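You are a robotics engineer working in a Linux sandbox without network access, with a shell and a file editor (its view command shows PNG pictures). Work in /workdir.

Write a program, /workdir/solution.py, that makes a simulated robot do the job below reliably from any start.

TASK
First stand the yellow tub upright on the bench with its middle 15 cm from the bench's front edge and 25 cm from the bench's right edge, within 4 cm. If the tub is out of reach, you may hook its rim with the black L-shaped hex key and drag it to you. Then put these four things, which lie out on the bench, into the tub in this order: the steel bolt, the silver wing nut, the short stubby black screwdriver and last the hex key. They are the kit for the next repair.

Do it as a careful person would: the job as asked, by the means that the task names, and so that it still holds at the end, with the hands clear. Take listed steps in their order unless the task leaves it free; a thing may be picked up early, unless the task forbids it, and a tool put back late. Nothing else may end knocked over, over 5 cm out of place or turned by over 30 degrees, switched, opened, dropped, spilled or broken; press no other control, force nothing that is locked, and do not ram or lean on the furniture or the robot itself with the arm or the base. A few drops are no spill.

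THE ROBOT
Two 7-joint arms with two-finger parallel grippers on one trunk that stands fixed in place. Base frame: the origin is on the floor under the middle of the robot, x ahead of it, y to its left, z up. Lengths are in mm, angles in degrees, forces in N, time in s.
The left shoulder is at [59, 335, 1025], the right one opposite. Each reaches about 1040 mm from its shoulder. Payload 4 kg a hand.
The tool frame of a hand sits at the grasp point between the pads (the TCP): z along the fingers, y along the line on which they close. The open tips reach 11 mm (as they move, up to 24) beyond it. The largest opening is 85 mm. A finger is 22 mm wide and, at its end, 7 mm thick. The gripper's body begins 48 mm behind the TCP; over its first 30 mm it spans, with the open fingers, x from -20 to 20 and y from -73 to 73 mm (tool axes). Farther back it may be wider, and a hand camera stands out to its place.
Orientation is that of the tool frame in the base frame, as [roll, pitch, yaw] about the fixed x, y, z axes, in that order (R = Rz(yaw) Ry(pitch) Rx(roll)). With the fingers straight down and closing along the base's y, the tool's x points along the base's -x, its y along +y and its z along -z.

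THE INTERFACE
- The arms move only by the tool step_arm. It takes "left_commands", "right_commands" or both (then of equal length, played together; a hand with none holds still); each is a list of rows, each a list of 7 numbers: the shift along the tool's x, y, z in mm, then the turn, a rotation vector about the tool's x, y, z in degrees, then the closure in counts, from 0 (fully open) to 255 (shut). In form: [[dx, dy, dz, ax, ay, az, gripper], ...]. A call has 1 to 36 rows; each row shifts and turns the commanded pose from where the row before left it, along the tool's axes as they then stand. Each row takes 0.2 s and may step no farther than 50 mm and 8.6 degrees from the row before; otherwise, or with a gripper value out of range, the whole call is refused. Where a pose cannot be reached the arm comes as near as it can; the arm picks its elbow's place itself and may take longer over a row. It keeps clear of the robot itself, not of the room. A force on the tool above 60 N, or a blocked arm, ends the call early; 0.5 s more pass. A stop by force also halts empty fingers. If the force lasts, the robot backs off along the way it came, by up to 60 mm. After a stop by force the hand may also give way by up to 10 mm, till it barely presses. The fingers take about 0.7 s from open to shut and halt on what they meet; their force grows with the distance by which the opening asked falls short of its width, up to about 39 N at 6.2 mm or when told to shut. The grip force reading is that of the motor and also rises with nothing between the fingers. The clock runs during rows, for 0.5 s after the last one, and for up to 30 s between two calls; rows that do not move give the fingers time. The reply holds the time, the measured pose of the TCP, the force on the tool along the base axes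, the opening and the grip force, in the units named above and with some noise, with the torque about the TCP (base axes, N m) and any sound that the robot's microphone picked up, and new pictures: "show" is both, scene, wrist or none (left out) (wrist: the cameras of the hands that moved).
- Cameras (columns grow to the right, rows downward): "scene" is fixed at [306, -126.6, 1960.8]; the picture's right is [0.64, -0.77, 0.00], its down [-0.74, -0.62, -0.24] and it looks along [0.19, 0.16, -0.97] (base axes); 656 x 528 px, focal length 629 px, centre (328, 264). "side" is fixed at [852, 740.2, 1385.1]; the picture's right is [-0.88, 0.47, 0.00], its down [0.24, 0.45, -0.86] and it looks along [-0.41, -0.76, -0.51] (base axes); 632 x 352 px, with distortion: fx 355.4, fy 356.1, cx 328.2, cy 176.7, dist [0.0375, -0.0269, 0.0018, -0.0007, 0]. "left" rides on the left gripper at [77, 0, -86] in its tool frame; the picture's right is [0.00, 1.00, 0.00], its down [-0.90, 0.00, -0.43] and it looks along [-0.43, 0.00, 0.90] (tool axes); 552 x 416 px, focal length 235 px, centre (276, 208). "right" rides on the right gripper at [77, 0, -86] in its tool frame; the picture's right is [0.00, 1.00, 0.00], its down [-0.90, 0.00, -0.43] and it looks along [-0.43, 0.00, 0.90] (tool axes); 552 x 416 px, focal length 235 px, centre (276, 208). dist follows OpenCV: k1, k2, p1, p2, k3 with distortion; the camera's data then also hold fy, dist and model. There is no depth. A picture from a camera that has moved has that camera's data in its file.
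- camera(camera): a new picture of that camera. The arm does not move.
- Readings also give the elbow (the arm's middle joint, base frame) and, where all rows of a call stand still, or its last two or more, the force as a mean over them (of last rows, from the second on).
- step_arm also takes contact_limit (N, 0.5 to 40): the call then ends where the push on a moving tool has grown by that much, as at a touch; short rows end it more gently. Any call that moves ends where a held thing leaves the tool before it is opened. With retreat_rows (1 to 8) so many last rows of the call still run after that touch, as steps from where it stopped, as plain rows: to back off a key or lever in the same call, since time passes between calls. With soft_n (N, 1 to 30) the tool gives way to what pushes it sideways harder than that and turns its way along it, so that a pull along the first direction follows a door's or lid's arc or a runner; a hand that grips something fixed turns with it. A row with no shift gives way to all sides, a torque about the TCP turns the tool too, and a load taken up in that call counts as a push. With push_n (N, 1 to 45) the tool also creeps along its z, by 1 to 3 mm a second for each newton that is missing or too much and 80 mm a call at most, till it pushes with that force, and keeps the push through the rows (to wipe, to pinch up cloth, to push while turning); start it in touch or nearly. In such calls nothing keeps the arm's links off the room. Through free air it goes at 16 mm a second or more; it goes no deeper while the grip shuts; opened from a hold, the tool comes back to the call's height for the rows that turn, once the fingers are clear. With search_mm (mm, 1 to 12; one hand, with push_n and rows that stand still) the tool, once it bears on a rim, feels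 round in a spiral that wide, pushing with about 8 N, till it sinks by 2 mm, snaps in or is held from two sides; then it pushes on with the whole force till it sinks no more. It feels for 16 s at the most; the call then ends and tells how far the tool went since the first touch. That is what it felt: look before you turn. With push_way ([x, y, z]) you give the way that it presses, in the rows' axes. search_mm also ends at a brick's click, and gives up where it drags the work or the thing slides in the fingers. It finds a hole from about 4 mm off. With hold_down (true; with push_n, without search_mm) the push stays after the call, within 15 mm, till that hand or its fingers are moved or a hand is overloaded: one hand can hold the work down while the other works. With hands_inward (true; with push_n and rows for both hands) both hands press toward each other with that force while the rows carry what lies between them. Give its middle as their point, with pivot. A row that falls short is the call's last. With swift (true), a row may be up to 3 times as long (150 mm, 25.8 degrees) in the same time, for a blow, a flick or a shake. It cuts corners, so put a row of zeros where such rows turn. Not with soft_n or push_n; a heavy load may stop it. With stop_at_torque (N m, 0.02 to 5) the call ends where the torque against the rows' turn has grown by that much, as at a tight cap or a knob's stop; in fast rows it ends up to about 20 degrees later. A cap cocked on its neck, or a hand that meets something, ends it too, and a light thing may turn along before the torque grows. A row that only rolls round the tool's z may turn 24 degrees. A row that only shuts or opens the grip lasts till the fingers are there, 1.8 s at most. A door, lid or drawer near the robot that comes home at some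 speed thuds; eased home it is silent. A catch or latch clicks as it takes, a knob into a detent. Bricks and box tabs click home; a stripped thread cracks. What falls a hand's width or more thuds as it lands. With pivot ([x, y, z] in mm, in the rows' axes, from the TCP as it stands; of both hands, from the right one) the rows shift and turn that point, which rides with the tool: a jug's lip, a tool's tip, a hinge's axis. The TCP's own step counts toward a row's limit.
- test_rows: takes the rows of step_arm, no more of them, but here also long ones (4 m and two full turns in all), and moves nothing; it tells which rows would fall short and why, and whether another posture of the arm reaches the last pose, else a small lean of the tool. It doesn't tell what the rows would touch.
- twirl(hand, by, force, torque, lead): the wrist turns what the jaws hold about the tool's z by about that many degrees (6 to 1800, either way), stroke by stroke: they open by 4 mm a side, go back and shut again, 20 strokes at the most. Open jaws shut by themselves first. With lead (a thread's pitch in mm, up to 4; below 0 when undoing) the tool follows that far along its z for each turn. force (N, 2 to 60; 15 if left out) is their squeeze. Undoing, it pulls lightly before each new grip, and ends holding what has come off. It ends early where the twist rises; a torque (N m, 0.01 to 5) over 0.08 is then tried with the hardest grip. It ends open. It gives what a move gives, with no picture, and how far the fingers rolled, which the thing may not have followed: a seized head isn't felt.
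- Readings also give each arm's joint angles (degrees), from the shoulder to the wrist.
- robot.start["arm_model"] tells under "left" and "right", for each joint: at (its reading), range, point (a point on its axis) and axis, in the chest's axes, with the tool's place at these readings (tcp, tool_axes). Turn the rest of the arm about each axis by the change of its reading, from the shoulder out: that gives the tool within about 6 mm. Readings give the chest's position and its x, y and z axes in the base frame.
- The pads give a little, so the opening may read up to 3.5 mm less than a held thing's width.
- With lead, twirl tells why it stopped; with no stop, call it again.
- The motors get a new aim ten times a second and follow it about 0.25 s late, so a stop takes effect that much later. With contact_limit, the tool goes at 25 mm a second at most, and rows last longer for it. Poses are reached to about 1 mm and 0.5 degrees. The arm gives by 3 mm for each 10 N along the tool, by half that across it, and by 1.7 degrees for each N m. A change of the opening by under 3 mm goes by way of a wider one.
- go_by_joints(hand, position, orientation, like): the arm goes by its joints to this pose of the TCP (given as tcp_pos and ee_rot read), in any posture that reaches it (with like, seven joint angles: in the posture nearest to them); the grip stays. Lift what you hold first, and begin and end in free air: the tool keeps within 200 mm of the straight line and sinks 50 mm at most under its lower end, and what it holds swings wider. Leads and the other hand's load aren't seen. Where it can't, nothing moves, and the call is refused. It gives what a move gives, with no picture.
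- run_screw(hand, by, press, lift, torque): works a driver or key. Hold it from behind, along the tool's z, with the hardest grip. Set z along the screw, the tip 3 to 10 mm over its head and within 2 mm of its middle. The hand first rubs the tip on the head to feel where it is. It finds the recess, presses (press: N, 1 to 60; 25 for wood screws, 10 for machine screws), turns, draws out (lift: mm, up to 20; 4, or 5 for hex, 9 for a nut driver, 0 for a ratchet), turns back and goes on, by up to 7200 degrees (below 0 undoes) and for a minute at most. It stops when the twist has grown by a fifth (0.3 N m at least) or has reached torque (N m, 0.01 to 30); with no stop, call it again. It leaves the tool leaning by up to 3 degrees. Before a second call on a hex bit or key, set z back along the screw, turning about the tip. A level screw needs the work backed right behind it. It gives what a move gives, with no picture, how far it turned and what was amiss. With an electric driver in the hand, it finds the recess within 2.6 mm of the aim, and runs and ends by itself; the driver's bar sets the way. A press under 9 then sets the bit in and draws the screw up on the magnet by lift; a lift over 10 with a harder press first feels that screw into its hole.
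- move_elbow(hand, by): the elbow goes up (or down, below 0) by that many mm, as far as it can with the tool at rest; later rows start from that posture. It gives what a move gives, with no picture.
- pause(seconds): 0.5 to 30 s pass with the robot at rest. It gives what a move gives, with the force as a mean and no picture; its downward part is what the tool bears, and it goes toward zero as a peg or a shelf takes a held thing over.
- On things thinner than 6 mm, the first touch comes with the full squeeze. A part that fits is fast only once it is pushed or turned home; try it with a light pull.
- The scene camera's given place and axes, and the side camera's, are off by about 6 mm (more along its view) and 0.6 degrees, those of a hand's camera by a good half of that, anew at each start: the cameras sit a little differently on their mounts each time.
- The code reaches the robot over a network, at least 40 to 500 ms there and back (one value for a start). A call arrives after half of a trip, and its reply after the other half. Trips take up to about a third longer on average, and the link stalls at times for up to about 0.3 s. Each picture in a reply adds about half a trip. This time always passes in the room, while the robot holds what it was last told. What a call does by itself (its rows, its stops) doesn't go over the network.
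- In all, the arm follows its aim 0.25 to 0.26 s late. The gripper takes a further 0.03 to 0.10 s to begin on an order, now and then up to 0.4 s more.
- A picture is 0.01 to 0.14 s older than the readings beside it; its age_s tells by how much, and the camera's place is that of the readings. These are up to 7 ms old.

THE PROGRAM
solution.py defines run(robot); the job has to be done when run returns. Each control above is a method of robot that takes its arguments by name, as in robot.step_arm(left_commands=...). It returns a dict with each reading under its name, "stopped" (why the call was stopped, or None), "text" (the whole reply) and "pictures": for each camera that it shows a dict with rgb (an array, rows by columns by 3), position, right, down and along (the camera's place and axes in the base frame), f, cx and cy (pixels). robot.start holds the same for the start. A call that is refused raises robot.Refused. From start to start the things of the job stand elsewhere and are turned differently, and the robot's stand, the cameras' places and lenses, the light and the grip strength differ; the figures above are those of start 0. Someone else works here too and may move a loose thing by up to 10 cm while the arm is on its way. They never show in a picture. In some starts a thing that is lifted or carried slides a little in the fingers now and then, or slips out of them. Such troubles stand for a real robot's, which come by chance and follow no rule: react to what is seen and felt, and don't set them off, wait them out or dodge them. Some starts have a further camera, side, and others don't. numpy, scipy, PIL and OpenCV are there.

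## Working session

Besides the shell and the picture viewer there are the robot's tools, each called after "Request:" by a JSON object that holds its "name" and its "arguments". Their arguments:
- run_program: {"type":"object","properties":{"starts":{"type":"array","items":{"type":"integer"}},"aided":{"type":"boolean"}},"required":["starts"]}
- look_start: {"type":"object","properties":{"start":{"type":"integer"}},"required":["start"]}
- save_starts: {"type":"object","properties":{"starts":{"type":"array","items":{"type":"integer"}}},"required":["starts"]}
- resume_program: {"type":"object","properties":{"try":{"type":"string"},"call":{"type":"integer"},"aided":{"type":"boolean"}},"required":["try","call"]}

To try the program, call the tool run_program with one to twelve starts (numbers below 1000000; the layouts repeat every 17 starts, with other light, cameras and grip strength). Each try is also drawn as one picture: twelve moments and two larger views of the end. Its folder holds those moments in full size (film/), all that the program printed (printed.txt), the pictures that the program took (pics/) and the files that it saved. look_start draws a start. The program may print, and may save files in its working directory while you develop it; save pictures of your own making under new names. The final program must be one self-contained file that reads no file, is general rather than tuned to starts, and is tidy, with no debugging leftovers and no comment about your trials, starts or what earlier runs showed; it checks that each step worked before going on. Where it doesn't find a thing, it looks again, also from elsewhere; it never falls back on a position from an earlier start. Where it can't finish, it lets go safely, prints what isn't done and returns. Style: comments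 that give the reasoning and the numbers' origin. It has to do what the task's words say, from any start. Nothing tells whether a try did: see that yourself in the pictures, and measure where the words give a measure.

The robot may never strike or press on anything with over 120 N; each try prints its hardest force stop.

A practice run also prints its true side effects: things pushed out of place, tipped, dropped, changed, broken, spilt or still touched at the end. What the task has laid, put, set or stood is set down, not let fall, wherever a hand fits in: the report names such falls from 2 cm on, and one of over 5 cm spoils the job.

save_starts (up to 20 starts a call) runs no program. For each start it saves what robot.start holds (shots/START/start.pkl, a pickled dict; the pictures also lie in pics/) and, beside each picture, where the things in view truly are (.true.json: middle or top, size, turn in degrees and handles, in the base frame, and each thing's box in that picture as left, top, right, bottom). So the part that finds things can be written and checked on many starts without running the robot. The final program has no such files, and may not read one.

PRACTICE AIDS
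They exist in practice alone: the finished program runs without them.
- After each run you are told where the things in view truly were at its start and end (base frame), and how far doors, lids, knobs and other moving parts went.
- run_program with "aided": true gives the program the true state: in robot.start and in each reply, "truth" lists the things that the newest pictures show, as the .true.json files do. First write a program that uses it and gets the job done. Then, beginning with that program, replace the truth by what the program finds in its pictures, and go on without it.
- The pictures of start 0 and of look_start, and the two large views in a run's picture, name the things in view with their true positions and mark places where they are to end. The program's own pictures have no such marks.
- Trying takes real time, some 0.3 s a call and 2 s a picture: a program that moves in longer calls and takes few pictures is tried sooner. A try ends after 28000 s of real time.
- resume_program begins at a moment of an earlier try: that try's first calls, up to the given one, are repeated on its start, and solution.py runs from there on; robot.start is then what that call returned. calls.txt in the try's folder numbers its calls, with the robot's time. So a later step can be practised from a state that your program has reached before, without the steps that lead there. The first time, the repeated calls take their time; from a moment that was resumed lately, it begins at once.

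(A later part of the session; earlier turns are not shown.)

Request:
{"name": "run_program", "arguments": {"starts": [0], "aided": true}}

```text
start 0: the program ran to its end; ended at 46 s after 29 calls; force stops 0; side effects: none; picture: runs/004_start0/film.png
truly, at the start (base frame, mm): parts tub middle [706.0, -206.0, 835.0], turned -101.0 degrees; bolt middle [344.0, 210.0, 809.0], turned -111.0 degrees; wing nut middle [595.0, 372.0, 810.0], turned 156.0 degrees; stubby screwdriver middle [344.0, -206.0, 816.0], turned 133.0 degrees; large hex key middle [479.0, 158.0, 804.0], turned -4.0 degrees; fan plug middle [616.0, 264.0, 807.0], turned 11.0 degrees; fan lock ring middle [615.0, 275.0, 808.0], turned to 360.0 degrees (shut 0.0, open 360.0); pencil middle [649.0, -62.0, 804.0], turned -4.0 degrees; fan lead middle [732.0, 68.0, 802.0]
truly, at the end (base frame, mm): parts tub middle [706.0, -206.0, 835.0], turned -101.0 degrees; bolt middle [344.0, 210.0, 809.0], turned -111.0 degrees; wing nut middle [595.0, 372.0, 810.0], turned 156.0 degrees; stubby screwdriver middle [344.0, -206.0, 816.0], turned 133.0 degrees; large hex key middle [479.0, 158.0, 804.0], turned -4.0 degrees; pencil middle [649.0, -62.0, 804.0], turned -4.0 degrees; fan lock ring middle [615.0, 275.0, 808.0], turned to 360.0 degrees (shut 0.0, open 360.0); fan plug middle [616.0, 264.0, 807.0], turned 11.0 degrees; nut middle [881.0, -218.0, 818.0], turned -90.0 degrees; marker pen middle [859.0, -90.0, 809.0], turned -20.0 degrees; fan lead middle [732.0, 68.0, 802.0]; steel parts dish middle [899.0, -210.0, 821.0], turned -90.0 degrees; nut middle [907.0, -192.0, 818.0], turned -70.0 degrees; heater plug middle [664.0, 487.0, 832.0], turned 104.0 degrees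; nut middle [917.0, -224.0, 818.0], turned -40.0 degrees; heater lock ring middle [664.0, 498.0, 832.0], turned to 0.0 degrees (shut 0.0, open 360.0)
truly, parts that move: fan lock ring turns from 0 (shut) to 360 (open) degrees: 360 at the start, 360 to 360 on the way, 360 at the end; heater lock ring turns from 0 (shut) to 360 (open) degrees: 0 at the start, 0 to 0 on the way, 0 at the end; power button slides from 0 (shut) to 1 (open) mm: -0 at the start, -0 to -0 on the way, -0 at the end; settings button slides from 0 (shut) to 1 (open) mm: -0 at the start, -0 to -0 on the way, -0 at the end; down arrow button slides from 0 (shut) to 1 (open) mm: -0 at the start, -0 to -0 on the way, -0 at the end; up arrow button slides from 0 (shut) to 1 (open) mm: -0 at the start, -0 to -0 on the way, -0 at the end; sensor housing slides from 0 (shut) to 0 (open) mm: 0 at the start, 0 to 0 on the way, 0 at the end; output socket slides from 0 (shut) to 0 (open) mm: 0 at the start, 0 to 0 on the way, 0 at the end
.0]
left_wrist_force: [0.6, -0.5, -1.0]
left_mean force: [-0.13, 0.07, 0.48]
left_ft_torque: [0.06, -0.07, 0.02]
left_gripper_width: 85.4
left_finger_force: 0.2
left_joint angles: [-11.8, 43.3, -37.7, 69.0, 25.8, 75.7, 155.7]
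left_elbow: [335.8, 391.2, 1332.0]
right_tcp_pos: [318.8, -565.7, 1164.5]
right_ee_rot: [-180.0, 0.0, -180.0]
right_wrist_force: [0.8, 0.1, -0.5]
right_mean force: [-0.06, 0.06, -0.06]
right_ft_torque: [0.01, -0.03, -0.02]
right_gripper_width: 85.0
right_finger_force: 0.0
right_joint angles: [-15.7, 4.8, 30.4, 80.3, -2.4, 95.5, -134.3]
right_elbow: [94.8, -347.5, 1446.0]
left joints allow a turn about the tool's z of: [30.0, -360.0]
chest position: [-0.0, -0.1, 1024.8]
chest axes: [[1.0, 0.0, 0.0], [0.0, 1.0, 0.0], [0.0, 0.0, 1.0]]
left [450, 300, 1000] -> [450.7, 299.5, 999.5] [-179.9, 0.1, -180.0] [-29.7, 19.8, -45.6, 97.9, 15.0, 68.5, 160.3] None 24.1 85.4 4.2
left [450, 300, 1000] -> [450.3, 300.3, 1000.6] [-179.9, 0.0, -180.0] [-29.9, 19.7, -45.6, 97.9, 14.9, 68.7, 160.5] None 25.4 64.5 2.3
left [450, 300, 1000] -> [449.3, 299.7, 999.8] [179.7, -0.3, -180.0] [-29.4, 19.8, -45.5, 97.8, 15.3, 69.0, 160.0] None 26.5 42.6 2.0
left [450, 300, 1000] -> [449.9, 300.5, 999.9] [-180.0, 0.1, 180.0] [-29.9, 19.7, -45.6, 98.0, 14.9, 68.5, 160.5] None 27.7 21.1 2.0
left [450, 300, 1000] -> [450.9, 299.8, 999.9] [-179.9, 0.1, 180.0] [-29.8, 19.8, -45.6, 97.9, 15.0, 68.6, 160.4] None 28.9 11.2 2.0
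left [450, 300, 1000] -> [449.3, 299.8, 1000.0] [-179.9, 0.1, 180.0] [-29.9, 19.6, -45.7, 98.2, 14.9, 68.5, 160.5] None 30.1 0.1 2.2
right [364.0, -206.0, 1020] -> [364.8, -205.5, 1019.3] [-180.0, 0.0, -180.0] [-95.3, -29.1, -84.8, 105.0, -29.5, 79.5, -162.9] None 35.4 85.0 6.0
right [364.0, -206.0, 930] -> [363.0, -208.2, 930.0] [-180.0, 0.0, -180.0] [-102.3, -36.9, -91.1, 116.2, -40.1, 68.7, -152.0] None 37.0 85.0 2.6
right [726.0, -206.0, 1020] -> [702.3, -204.7, 1014.4] [180.0, 0.2, -180.0] [-159.0, -64.9, -85.2, 23.3, -83.9, 114.6, -175.3] None 40.9 85.0 5.7
right [726.0, -206.0, 930] -> [725.4, -206.2, 930.0] [-180.0, 0.0, 180.0] [-157.4, -71.9, -86.0, 29.1, -84.4, 107.7, -172.0] None 42.4 85.0 3.0
right [606.0, -206.0, 950] -> [606.0, -205.5, 949.5] [179.9, 0.1, 180.0] [-137.3, -66.6, -83.1, 68.1, -70.3, 104.5, -150.7] None 44.3 85.0 3.1
right [586.0, -206.0, 870] -> [586.4, -206.6, 869.8] [-180.0, 0.0, 180.0] [-133.4, -72.4, -85.5, 79.8, -73.4, 97.3, -145.0] None 45.9 85.0 2.7
dict_keys(['stopped', 'text', 'taken', 'truth', 'pictures']) taken
```

```bash
cd /workdir; ls -R runs/004_start0 | head -100; cut -c1-700 runs/004_start0/printed.txt | head -40; cat runs/004_start0/calls.txt | cut -c1-200
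```

```text
runs/004_start0:
calls.txt
film
film.png
pics
printed.txt
solution.py

runs/004_start0/film:
00_0s.png
01_5s.png
02_11s.png
03_17s.png
04_22s.png
05_24s.png
06_24s.png
07_30s.png
08_35s.png
09_41s.png
10_46s.png
11_46s.png

runs/004_start0/pics:
000_left.json
000_left.png
000_right.json
000_right.png
000_scene.json
000_scene.png
000_side.json
000_side.png
005_left.json
005_left.png
006_left.json
006_left.png
009_left.json
009_left.png
010_left.json
010_left.png
013_left.json
013_left.png
014_left.json
014_left.png
017_left.json
017_left.png
018_left.json
018_left.png
021_left.json
021_left.png
021_scene.json
021_scene.png
022_left.json
022_left.png
023_left.json
023_left.png
024_left.json
024_left.png
025_left.json
025_left.png
026_left.json
026_left.png
028_right.json
028_right.png
030_right.json
030_right.png
031_right.json
031_right.png
033_right.json
033_right.png
034_right.json
034_right.png
035_right.json
035_right.png
036_side.json
036_side.png
dict_keys(['stopped', 'text', 'time', 'left_tcp_pos', 'left_ee_rot', 'left_wrist_force', 'left_ft_torque', 'left_gripper_width', 'left_finger_force', 'left_joint angles', 'left_elbow', 'right_tcp_pos', 'right_ee_rot', 'right_wrist_force', 'right_ft_torque', 'right_gripper_width', 'right_finger_force', 'right_joint angles', 'right_elbow', 'chest position', 'chest axes', 'truth', 'pictures', 'arm_model'])
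[{'name': 'parts tub', 'centre': [706.0, -206.0, 835.0], 'size': [100.0, 160.0, 70.0], 'yaw': -101.0, 'tilt': 0, 'foot_top_z': [800.0, 870.0], 'handles': [[630.0, -192.0, 834.0]]}, {'name': 'bolt', 'centre': [344.0, 210.0, 809.0], 'size': [58.0, 20.0, 17.0], 'yaw': -111.0, 'tilt': 0, 'foot_top_z': [800.0, 817.0]}, {'name': 'wing nut', 'centre': [595.0, 372.0, 810.0], 'size': [38.0, 12.0, 19.0], 'yaw': 156.0, 'tilt': 0, 'foot_top_z': [800.0, 819.0]}, {'name': 'stubby screwdriver', 'centre': [344.0, -206.0, 816.0], 'size': [95.0, 36.0, 33.0], 'yaw': 133.0, 'tilt': 0, 'foot_top_z': [800.0, 833.0], 'handles': [[362.0, -225.0, 816.0]]}, {'name': 'large hex key', 'centre': [479.0, 158.0, 804.0], '
{'stopped': None, 'text': 'right hand would fall short: row 2 (row 2: joint 7 at its end (1 is at the shoulder); short by 179.0 mm and 0.0 degrees; no clear posture reaches the last pose from here)', 'right hand would fall short': 'row 2 (row 2: joint 7 at its end (1 is at the shoulder); short by 179.0 mm and 0.0 degrees; no clear posture reaches the last pose from here)', 'truth': [{'name': 'parts tub', 'centre': [706.0, -206.0, 835.0], 'size': [100.0, 160.0, 70.0], 'yaw': -101.0, 'tilt': 0, 'foot_top_z': [800.0, 870.0], 'handles': [[630.0, -192.0, 834.0]]}, {'name': 'bolt', 'centre': [344.0, 210.0, 809.0], 'size': [58.0, 20.0, 17.0], 'yaw': -111.0, 'tilt': 0, 'foot_top_z': [800.0, 817.0]},
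{'stopped': None, 'text': 'every row is in reach', 'every row is in reach': '', 'truth': [{'name': 'parts tub', 'centre': [706.0, -206.0, 835.0], 'size': [100.0, 160.0, 70.0], 'yaw': -101.0, 'tilt': 0, 'foot_top_z': [800.0, 870.0], 'handles': [[630.0, -192.0, 834.0]]}, {'name': 'bolt', 'centre': [344.0, 210.0, 809.0], 'size': [58.0, 20.0, 17.0], 'yaw': -111.0, 'tilt': 0, 'foot_top_z': [800.0, 817.0]}, {'name': 'wing nut', 'centre': [595.0, 372.0, 810.0], 'size': [38.0, 12.0, 19.0], 'yaw': 156.0, 'tilt': 0, 'foot_top_z': [800.0, 819.0]}, {'name': 'stubby screwdriver', 'centre': [344.0, -206.0, 816.0], 'size': [95.0, 36.0, 33.0], 'yaw': 133.0, 'tilt': 0, 'foot_top_z': [800.0, 833.0], 'handles'
{'stopped': None, 'text': 'right hand would fall short: row 2 (row 2: joint 6, 7 at its end (1 is at the shoulder); short by 141.0 mm and 27.0 degrees; another posture of the arm reaches the last pose)', 'right hand would fall short': 'row 2 (row 2: joint 6, 7 at its end (1 is at the shoulder); short by 141.0 mm and 27.0 degrees; another posture of the arm reaches the last pose)', 'truth': [{'name': 'parts tub', 'centre': [706.0, -206.0, 835.0], 'size': [100.0, 160.0, 70.0], 'yaw': -101.0, 'tilt': 0, 'foot_top_z': [800.0, 870.0], 'handles': [[630.0, -192.0, 834.0]]}, {'name': 'bolt', 'centre': [344.0, 210.0, 809.0], 'size': [58.0, 20.0, 17.0], 'yaw': -111.0, 'tilt': 0, 'foot_top_z': [800.0, 
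{'stopped': None, 'text': 'every row is in reach', 'every row is in reach': '', 'truth': [{'name': 'parts tub', 'centre': [706.0, -206.0, 835.0], 'size': [100.0, 160.0, 70.0], 'yaw': -101.0, 'tilt': 0, 'foot_top_z': [800.0, 870.0], 'handles': [[630.0, -192.0, 834.0]]}, {'name': 'bolt', 'centre': [344.0, 210.0, 809.0], 'size': [58.0, 20.0, 17.0], 'yaw': -111.0, 'tilt': 0, 'foot_top_z': [800.0, 817.0]}, {'name': 'wing nut', 'centre': [595.0, 372.0, 810.0], 'size': [38.0, 12.0, 19.0], 'yaw': 156.0, 'tilt': 0, 'foot_top_z': [800.0, 819.0]}, {'name': 'stubby screwdriver', 'centre': [344.0, -206.0, 816.0], 'size': [95.0, 36.0, 33.0], 'yaw': 133.0, 'tilt': 0, 'foot_top_z': [800.0, 833.0], 'handles'
left [384.0, 210.0, 950] -> [383.5, 210.3, 949.9] [-179.9, 0.1, 180.0] [-16.8, 17.1, -46.0, 111.6, 14.5, 57.1, 144.2] None 2.2 85.4 3.3
left [364.0, 210.0, 870] -> [363.7, 210.2, 869.6] [180.0, -0.1, 180.0] [-10.3, 23.7, -41.0, 122.2, 23.2, 42.0, 134.2] None 3.8 85.4 2.6
left [344.0, 210.0, 950] -> [345.5, 209.9, 950.7] [180.0, -0.1, 180.0] [-19.3, 12.3, -48.8, 116.8, 11.1, 55.6, 144.8] None 5.4 85.4 1.9
left [635.0, 372.0, 950] -> [634.9, 372.7, 950.6] [180.0, -0.2, 180.0] [-21.2, 45.7, -37.2, 63.8, 26.2, 78.4, 167.7] None 8.1 85.4 4.8
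left [615.0, 372.0, 870] -> [614.4, 371.1, 870.2] [180.0, 0.5, 180.0] [-23.1, 47.4, -35.9, 77.1, 28.7, 64.0, 163.7] None 9.7 85.4 2.8
left [595.0, 372.0, 950] -> [595.8, 371.1, 950.3] [179.9, -0.3, 179.9] [-24.6, 41.0, -38.6, 73.6, 25.2, 74.1, 166.1] None 11.3 85.4 1.9
left [519.0, 158.0, 950] -> [518.5, 157.6, 948.8] [-179.9, 0.2, -179.8] [-3.6, 35.1, -40.1, 85.2, 23.5, 68.2, 139.6] None 13.4 85.4 3.9
left [499.0, 158.0, 870] -> [499.8, 159.5, 869.6] [179.9, -0.1, 179.8] [-1.7, 38.5, -36.4, 95.3, 26.7, 55.3, 136.0] None 15.0 85.4 2.6
left [479.0, 158.0, 950] -> [478.2, 157.6, 951.0] [179.9, 0.1, -179.8] [-4.2, 30.3, -40.7, 92.4, 21.4, 65.2, 138.1] None 16.6 85.4 1.9
left [656.0, 264.0, 950] -> [656.6, 264.1, 949.2] [-179.9, -0.2, 180.0] [-8.7, 48.9, -36.3, 57.1, 26.7, 81.3, 158.5] None 18.8 85.4 3.8
left [636.0, 264.0, 870] -> [636.9, 263.0, 870.1] [-179.9, -0.1, 180.0] [-10.4, 50.6, -35.3, 70.1, 28.6, 68.0, 154.6] None 20.4 85.4 2.8
left [616.0, 264.0, 950] -> [615.4, 265.0, 949.9] [179.9, 0.2, -180.0] [-11.8, 43.3, -37.7, 69.0, 25.8, 75.7, 155.7] None 22.2 85.4 1.9
time: 22.2
left_tcp_pos: [615.4, 265.0, 949.9]
left_ee_rot: [179.9, 0.2, -180.0]
left_wrist_force: [0.6, -0.5, -1.0]
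left_mean force: [-0.13, 0.07, 0.48]
left_ft_torque: [0.06, -0.07, 0.02]
left_gripper_width: 85.4
left_finger_force: 0.2
left_joint angles: [-11.8, 43.3, -37.7, 69.0, 25.8, 75.7, 155.7]
left_elbow: [335.8, 391.2, 1332.0]
right_tcp_pos: [318.8, -565.7, 1164.5]
right_ee_rot: [-180.0, 0.0, -180.0]
right_wrist_force: [0.8, 0.1, -0.5]
right_mean force: [-0.06, 0.06, -0.06]
right_ft_torque: [0.01, -0.03, -0.02]
right_gripper_width: 85.0
right_finger_force: 0.0
right_joint angles: [-15.7, 4.8, 30.4, 80.3, -2.4, 95.5, -134.3]
right_elbow: [94.8, -347.5, 1446.0]
left joints allow a turn about the tool's z of: [30.0, -360.0]
chest position: [-0.0, -0.1, 1024.8]
chest axes: [[1.0, 0.0, 0.0], [0.0, 1.0, 0.0], [0.0, 0.0, 1.0]]
1 0.1 s test_rows
2 0.1 s test_rows
3 0.2 s test_rows
4 0.2 s test_rows
5 2.2 s step_arm
6 3.8 s step_arm
7 5.4 s step_arm
8 8.1 s step_arm
9 9.7 s step_arm
10 11.3 s step_arm
11 13.4 s step_arm
12 15.0 s step_arm
13 16.6 s step_arm
14 18.8 s step_arm
15 20.4 s step_arm
16 22.2 s step_arm
17 24.1 s step_arm
18 25.4 s step_arm
19 26.5 s step_arm
20 27.7 s step_arm
21 28.9 s step_arm
22 30.1 s step_arm
23 35.4 s step_arm
24 37.0 s step_arm
25 40.9 s step_arm
26 42.4 s step_arm
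27 44.3 s step_arm
28 45.9 s step_arm
29 45.9 s camera
```

View /workdir/runs/004_start0/film.png

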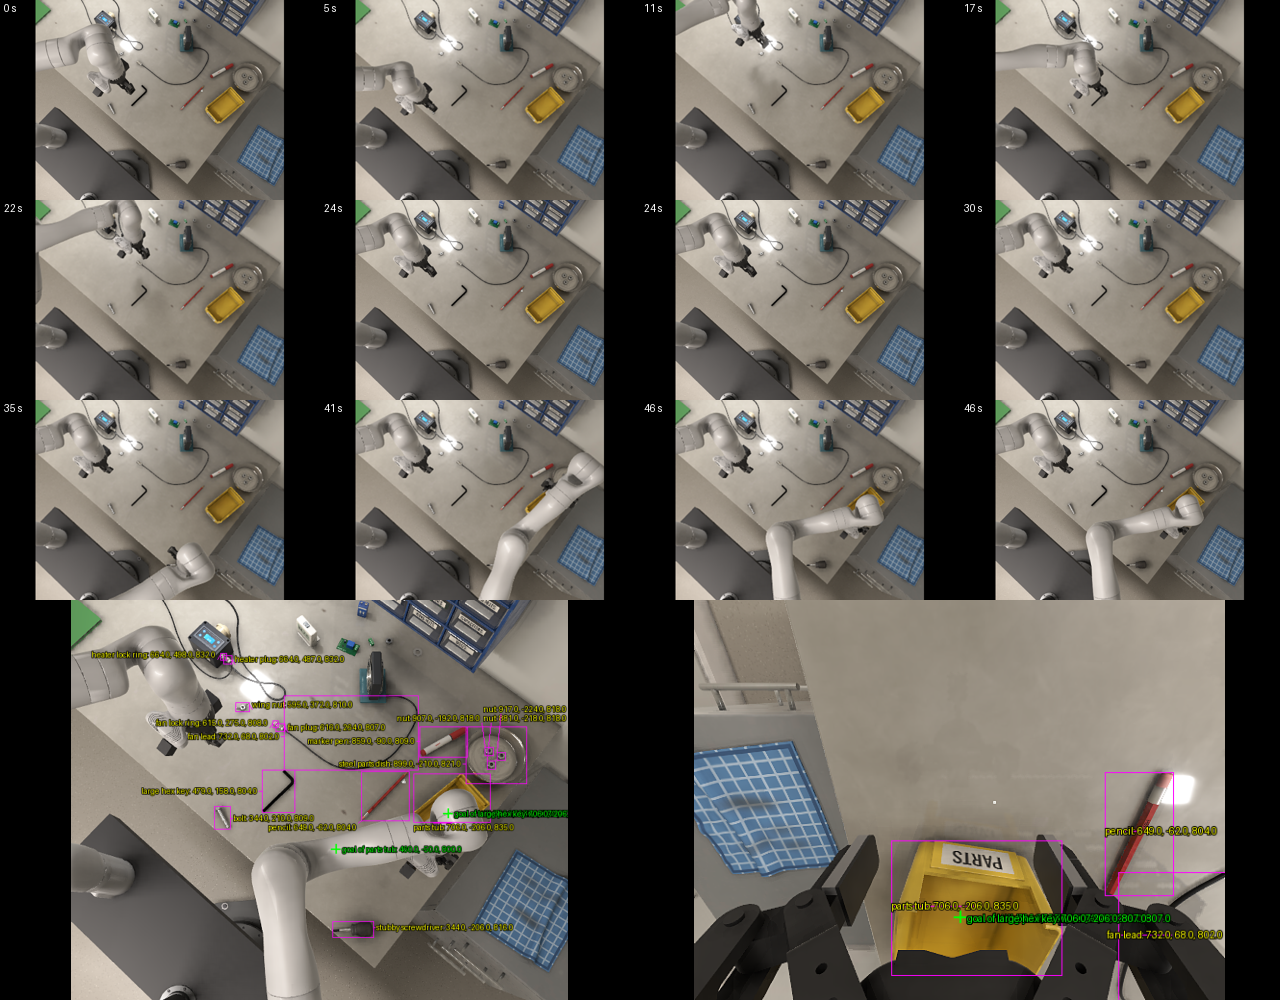

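```bash
cd /workdir; cat > m2.py <<'E'
import sys,cv2,numpy as np,os
out=sys.argv[1]; n=int(sys.argv[2]); sc=float(sys.argv[3]); fs=sys.argv[4:]
ims=[]
for f in fs:
    im=cv2.imread(f); im=cv2.resize(im,None,fx=sc,fy=sc,interpolation=cv2.INTER_CUBIC if sc>1 else cv2.INTER_AREA)
    cv2.putText(im,os.path.basename(f)[:-4],(5,18),0,0.6,(0,0,255),2); ims.append(im)
H=max(i.shape[0] for i in ims);W=max(i.shape[1] for i in ims)
M=np.zeros((H*((len(ims)+n-1)//n),W*n,3),np.uint8)
for k,i in enumerate(ims): M[k//n*H:k//n*H+i.shape[0],k%n*W:k%n*W+i.shape[1]]=i
cv2.imwrite(out,M)
E
P=runs/004_start0/pics; python3 m2.py v/a.png 3 1 $P/0{05,06,09,10,13,14,17,18,26}_left.png;  python3 m2.py v/b.png 3 1 $P/0{28,30,31,33,34,35}_right.png $P/023_left.png $P/025_left.png $P/036_side.png
```

```text
(no output)
```

View /workdir/v/a.png

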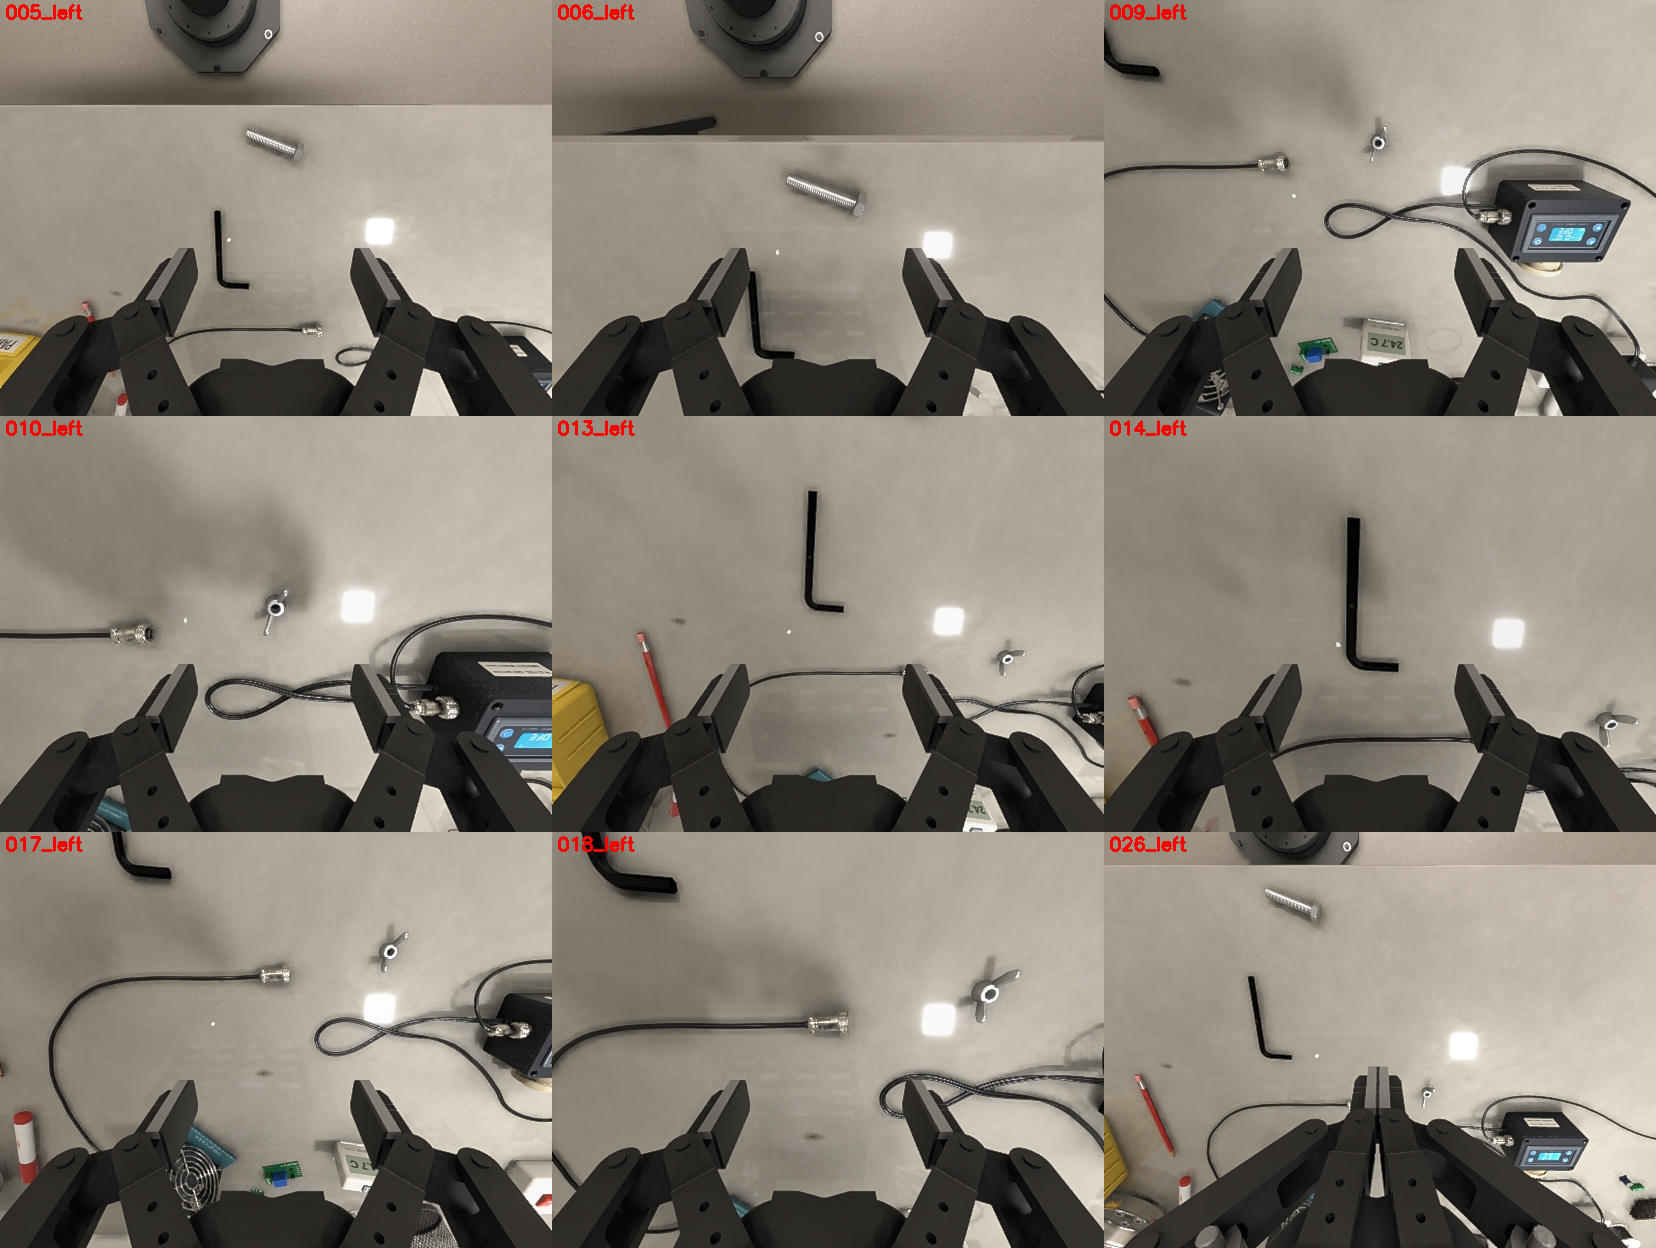

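View /workdir/v/b.png

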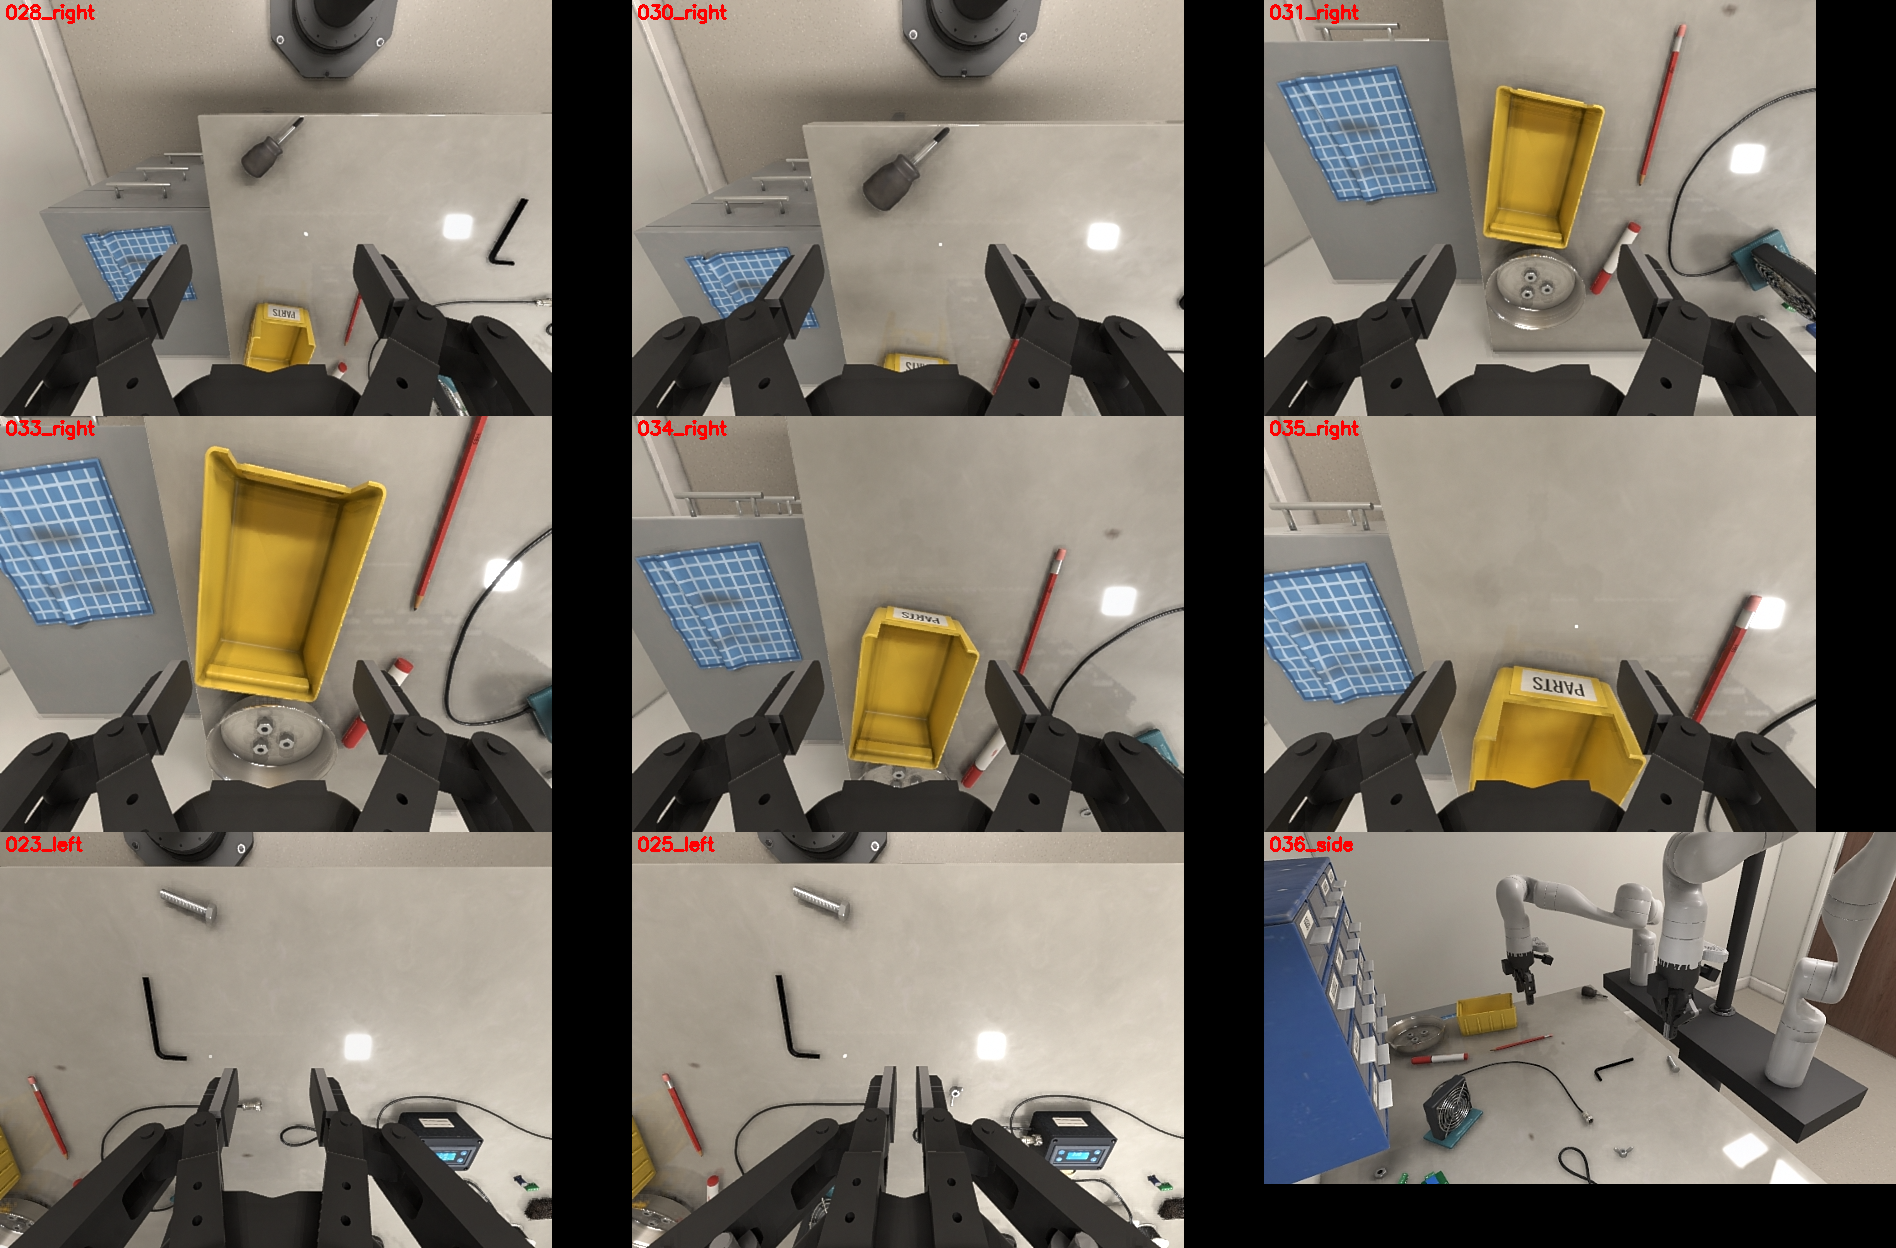

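```bash
cd /workdir; python3 -c "
import cv2,numpy as np
P='runs/004_start0/pics/'
def c(f,x0,y0,x1,y1,s): return cv2.resize(cv2.imread(P+f)[y0:y1,x0:x1],None,fx=s,fy=s,interpolation=cv2.INTER_CUBIC)
a=c('033_right.png',180,10,400,310,3); b=c('034_right.png',205,180,370,360,5); d=c('036_side.png',180,140,280,230,6)
M=np.zeros((900,660+825+600,3),np.uint8);M[:,:660]=a;M[:,660:1485]=b;M[:540,1485:]=d
e=c('013_left.png',0,240,100,360,3);M[540:900,1485:1785]=e
cv2.imwrite('v/a.png',M)
"
```

```text
(no output)
```

View /workdir/v/a.png

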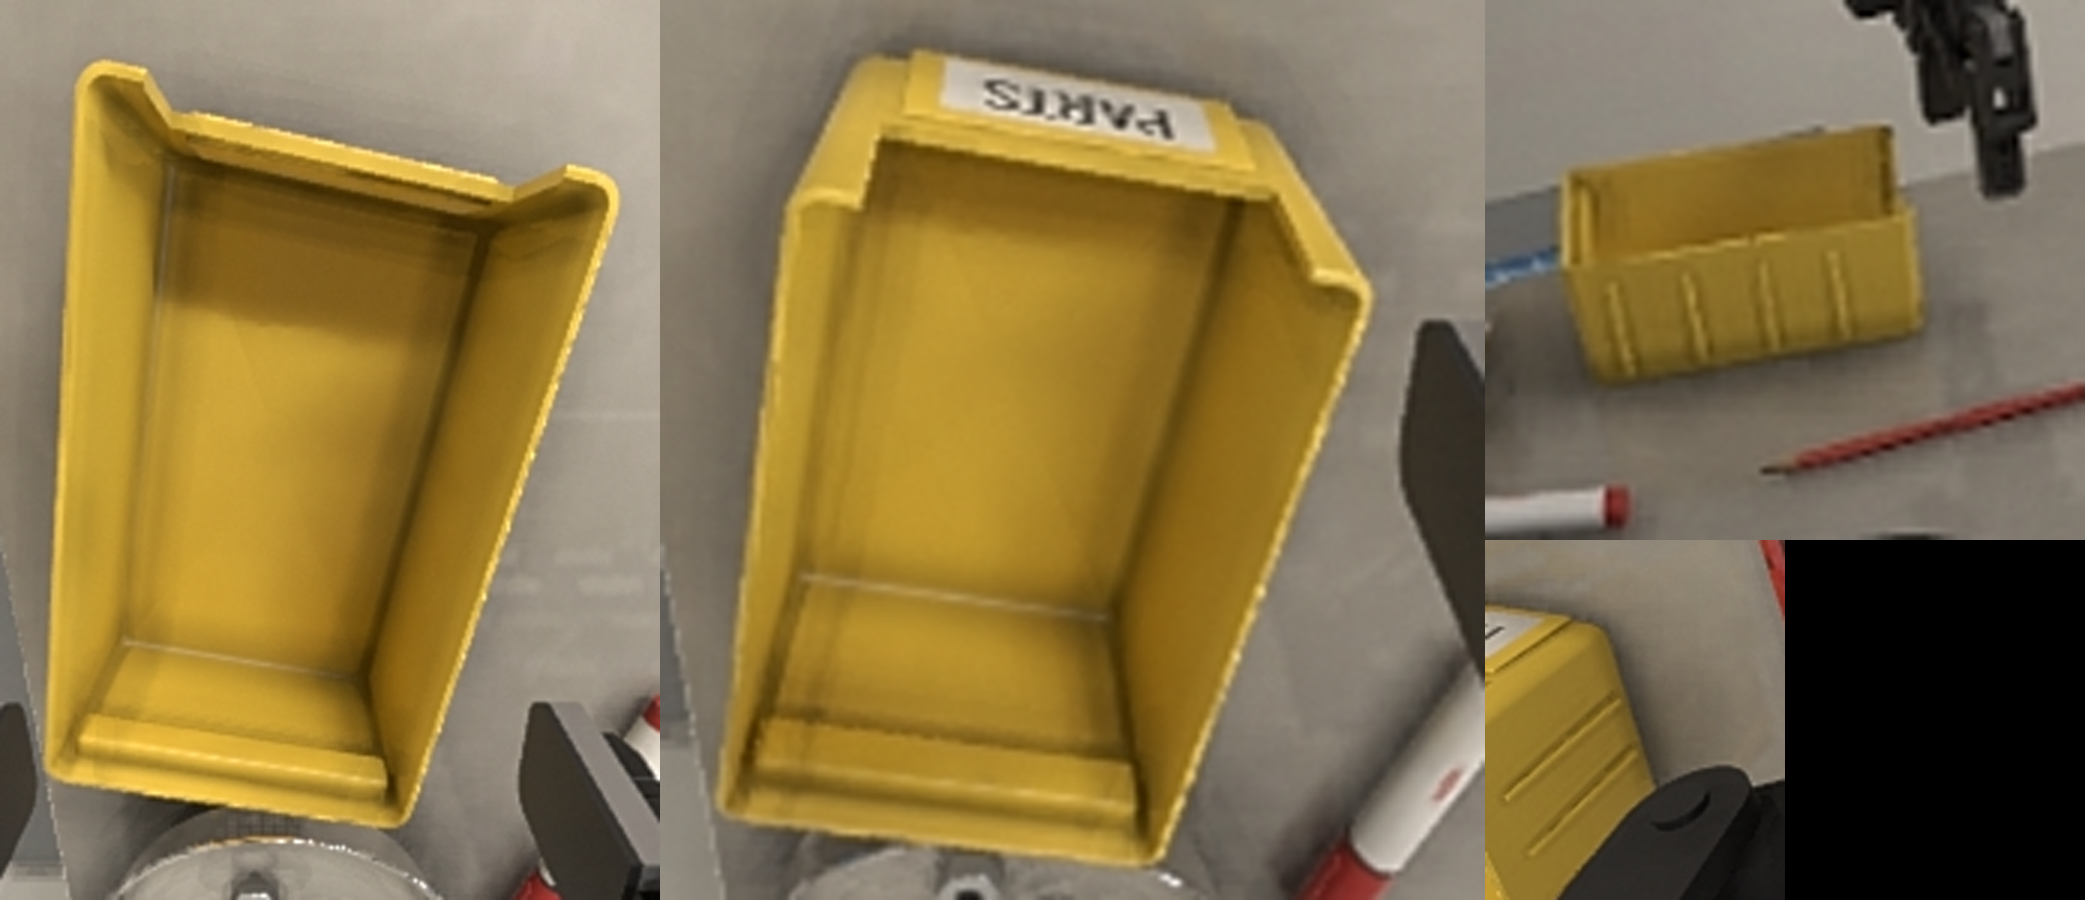

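```bash
cd /workdir; cat > lib.py <<'E'
import numpy as np, cv2, json, pickle
def load(path):
    d=json.load(open(path[:-4]+'.json')); d={k:(np.array(v) if isinstance(v,list) else v) for k,v in d.items()}
    d['rgb']=cv2.imread(path)[:,:,::-1].copy(); return d
def proj(c,P):
    q=(np.asarray(P,float)-c['position'])@np.array([c['right'],c['down'],c['along']]).T
    return np.stack([c['f']*q[...,0]/q[...,2]+c['cx'],c['f']*q[...,1]/q[...,2]+c['cy']],-1)
def ray(c,uv):
    uv=np.asarray(uv,float)
    return (uv[...,:1]-c['cx'])/c['f']*c['right']+(uv[...,1:]-c['cy'])/c['f']*c['down']+c['along']
def back(c,uv,z):
    r=ray(c,uv); return c['position']+r*((z-c['position'][2])/r[...,2:])
def ortho(c,ctr,yaw,w,h,z,res):
    a=np.radians(yaw); X,Y=np.meshgrid(np.arange(-w/2,w/2,res),np.arange(-h/2,h/2,res))
    P=np.stack([ctr[0]+X*np.cos(a)+Y*np.sin(a),ctr[1]+X*np.sin(a)-Y*np.cos(a),X*0+z],-1)
    uv=(proj(c,P)-0.5).astype(np.float32)
    return cv2.remap(c['rgb'],uv[...,0],uv[...,1],cv2.INTER_CUBIC)
def grid(im,res,step=10):
    im=im.copy();h,w=im.shape[:2];o=im.copy()
    for k in range(-30,31):
        cv2.line(o,(int(w/2+k*step/res),0),(int(w/2+k*step/res),h),(0,0,255) if k%5 else (255,0,0),1)
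        cv2.line(o,(0,int(h/2+k*step/res)),(w,int(h/2+k*step/res)),(0,0,255) if k%5 else (255,0,0),1)
    return cv2.addWeighted(im,.75,o,.25,0)
def save(p,im): cv2.imwrite(p,im[:,:,::-1] if im.ndim==3 else im)
E
python3 -c "
from lib import *
P='runs/004_start0/pics/'
ims=[]
for f in ['031','033','034']:
    c=load(P+f+'_right.png')
    ims.append(np.hstack([grid(ortho(c,(706,-206),169,200,130,z,.3),.3) for z in (870,840,803)]))
save('v/a.png',np.vstack(ims))
a=[grid(ortho(load(P+f),ctr,y,130,70,z,.2),.2) for f,ctr,y,z in [('030_right.png',(344,-206),133,816),('028_right.png',(344,-206),133,816),('006_left.png',(344,210),-111,807),('010_left.png',(595,372),156,810),('014_left.png',(479,158),-4,804),('018_left.png',(616,264),90,807)]]
save('v/b.png',np.vstack([np.hstack(a[:3]),np.hstack(a[3:])]))
c=load(P+'028_right.png'); print(back(c,[[199,115],[551,114],[230,362]],800))
c=load(P+'005_left.png'); print(back(c,[[1,105],[551,104]],800))
"
```

```text
[[ 308.7220113  -298.91461504  800.        ]
 [ 307.50452871  126.72393263  800.        ]
 [ 789.22578075 -301.55695746  800.        ]]
[[315.30629687 -43.51831762 800.        ]
 [314.23930456 463.183579   800.        ]]
```

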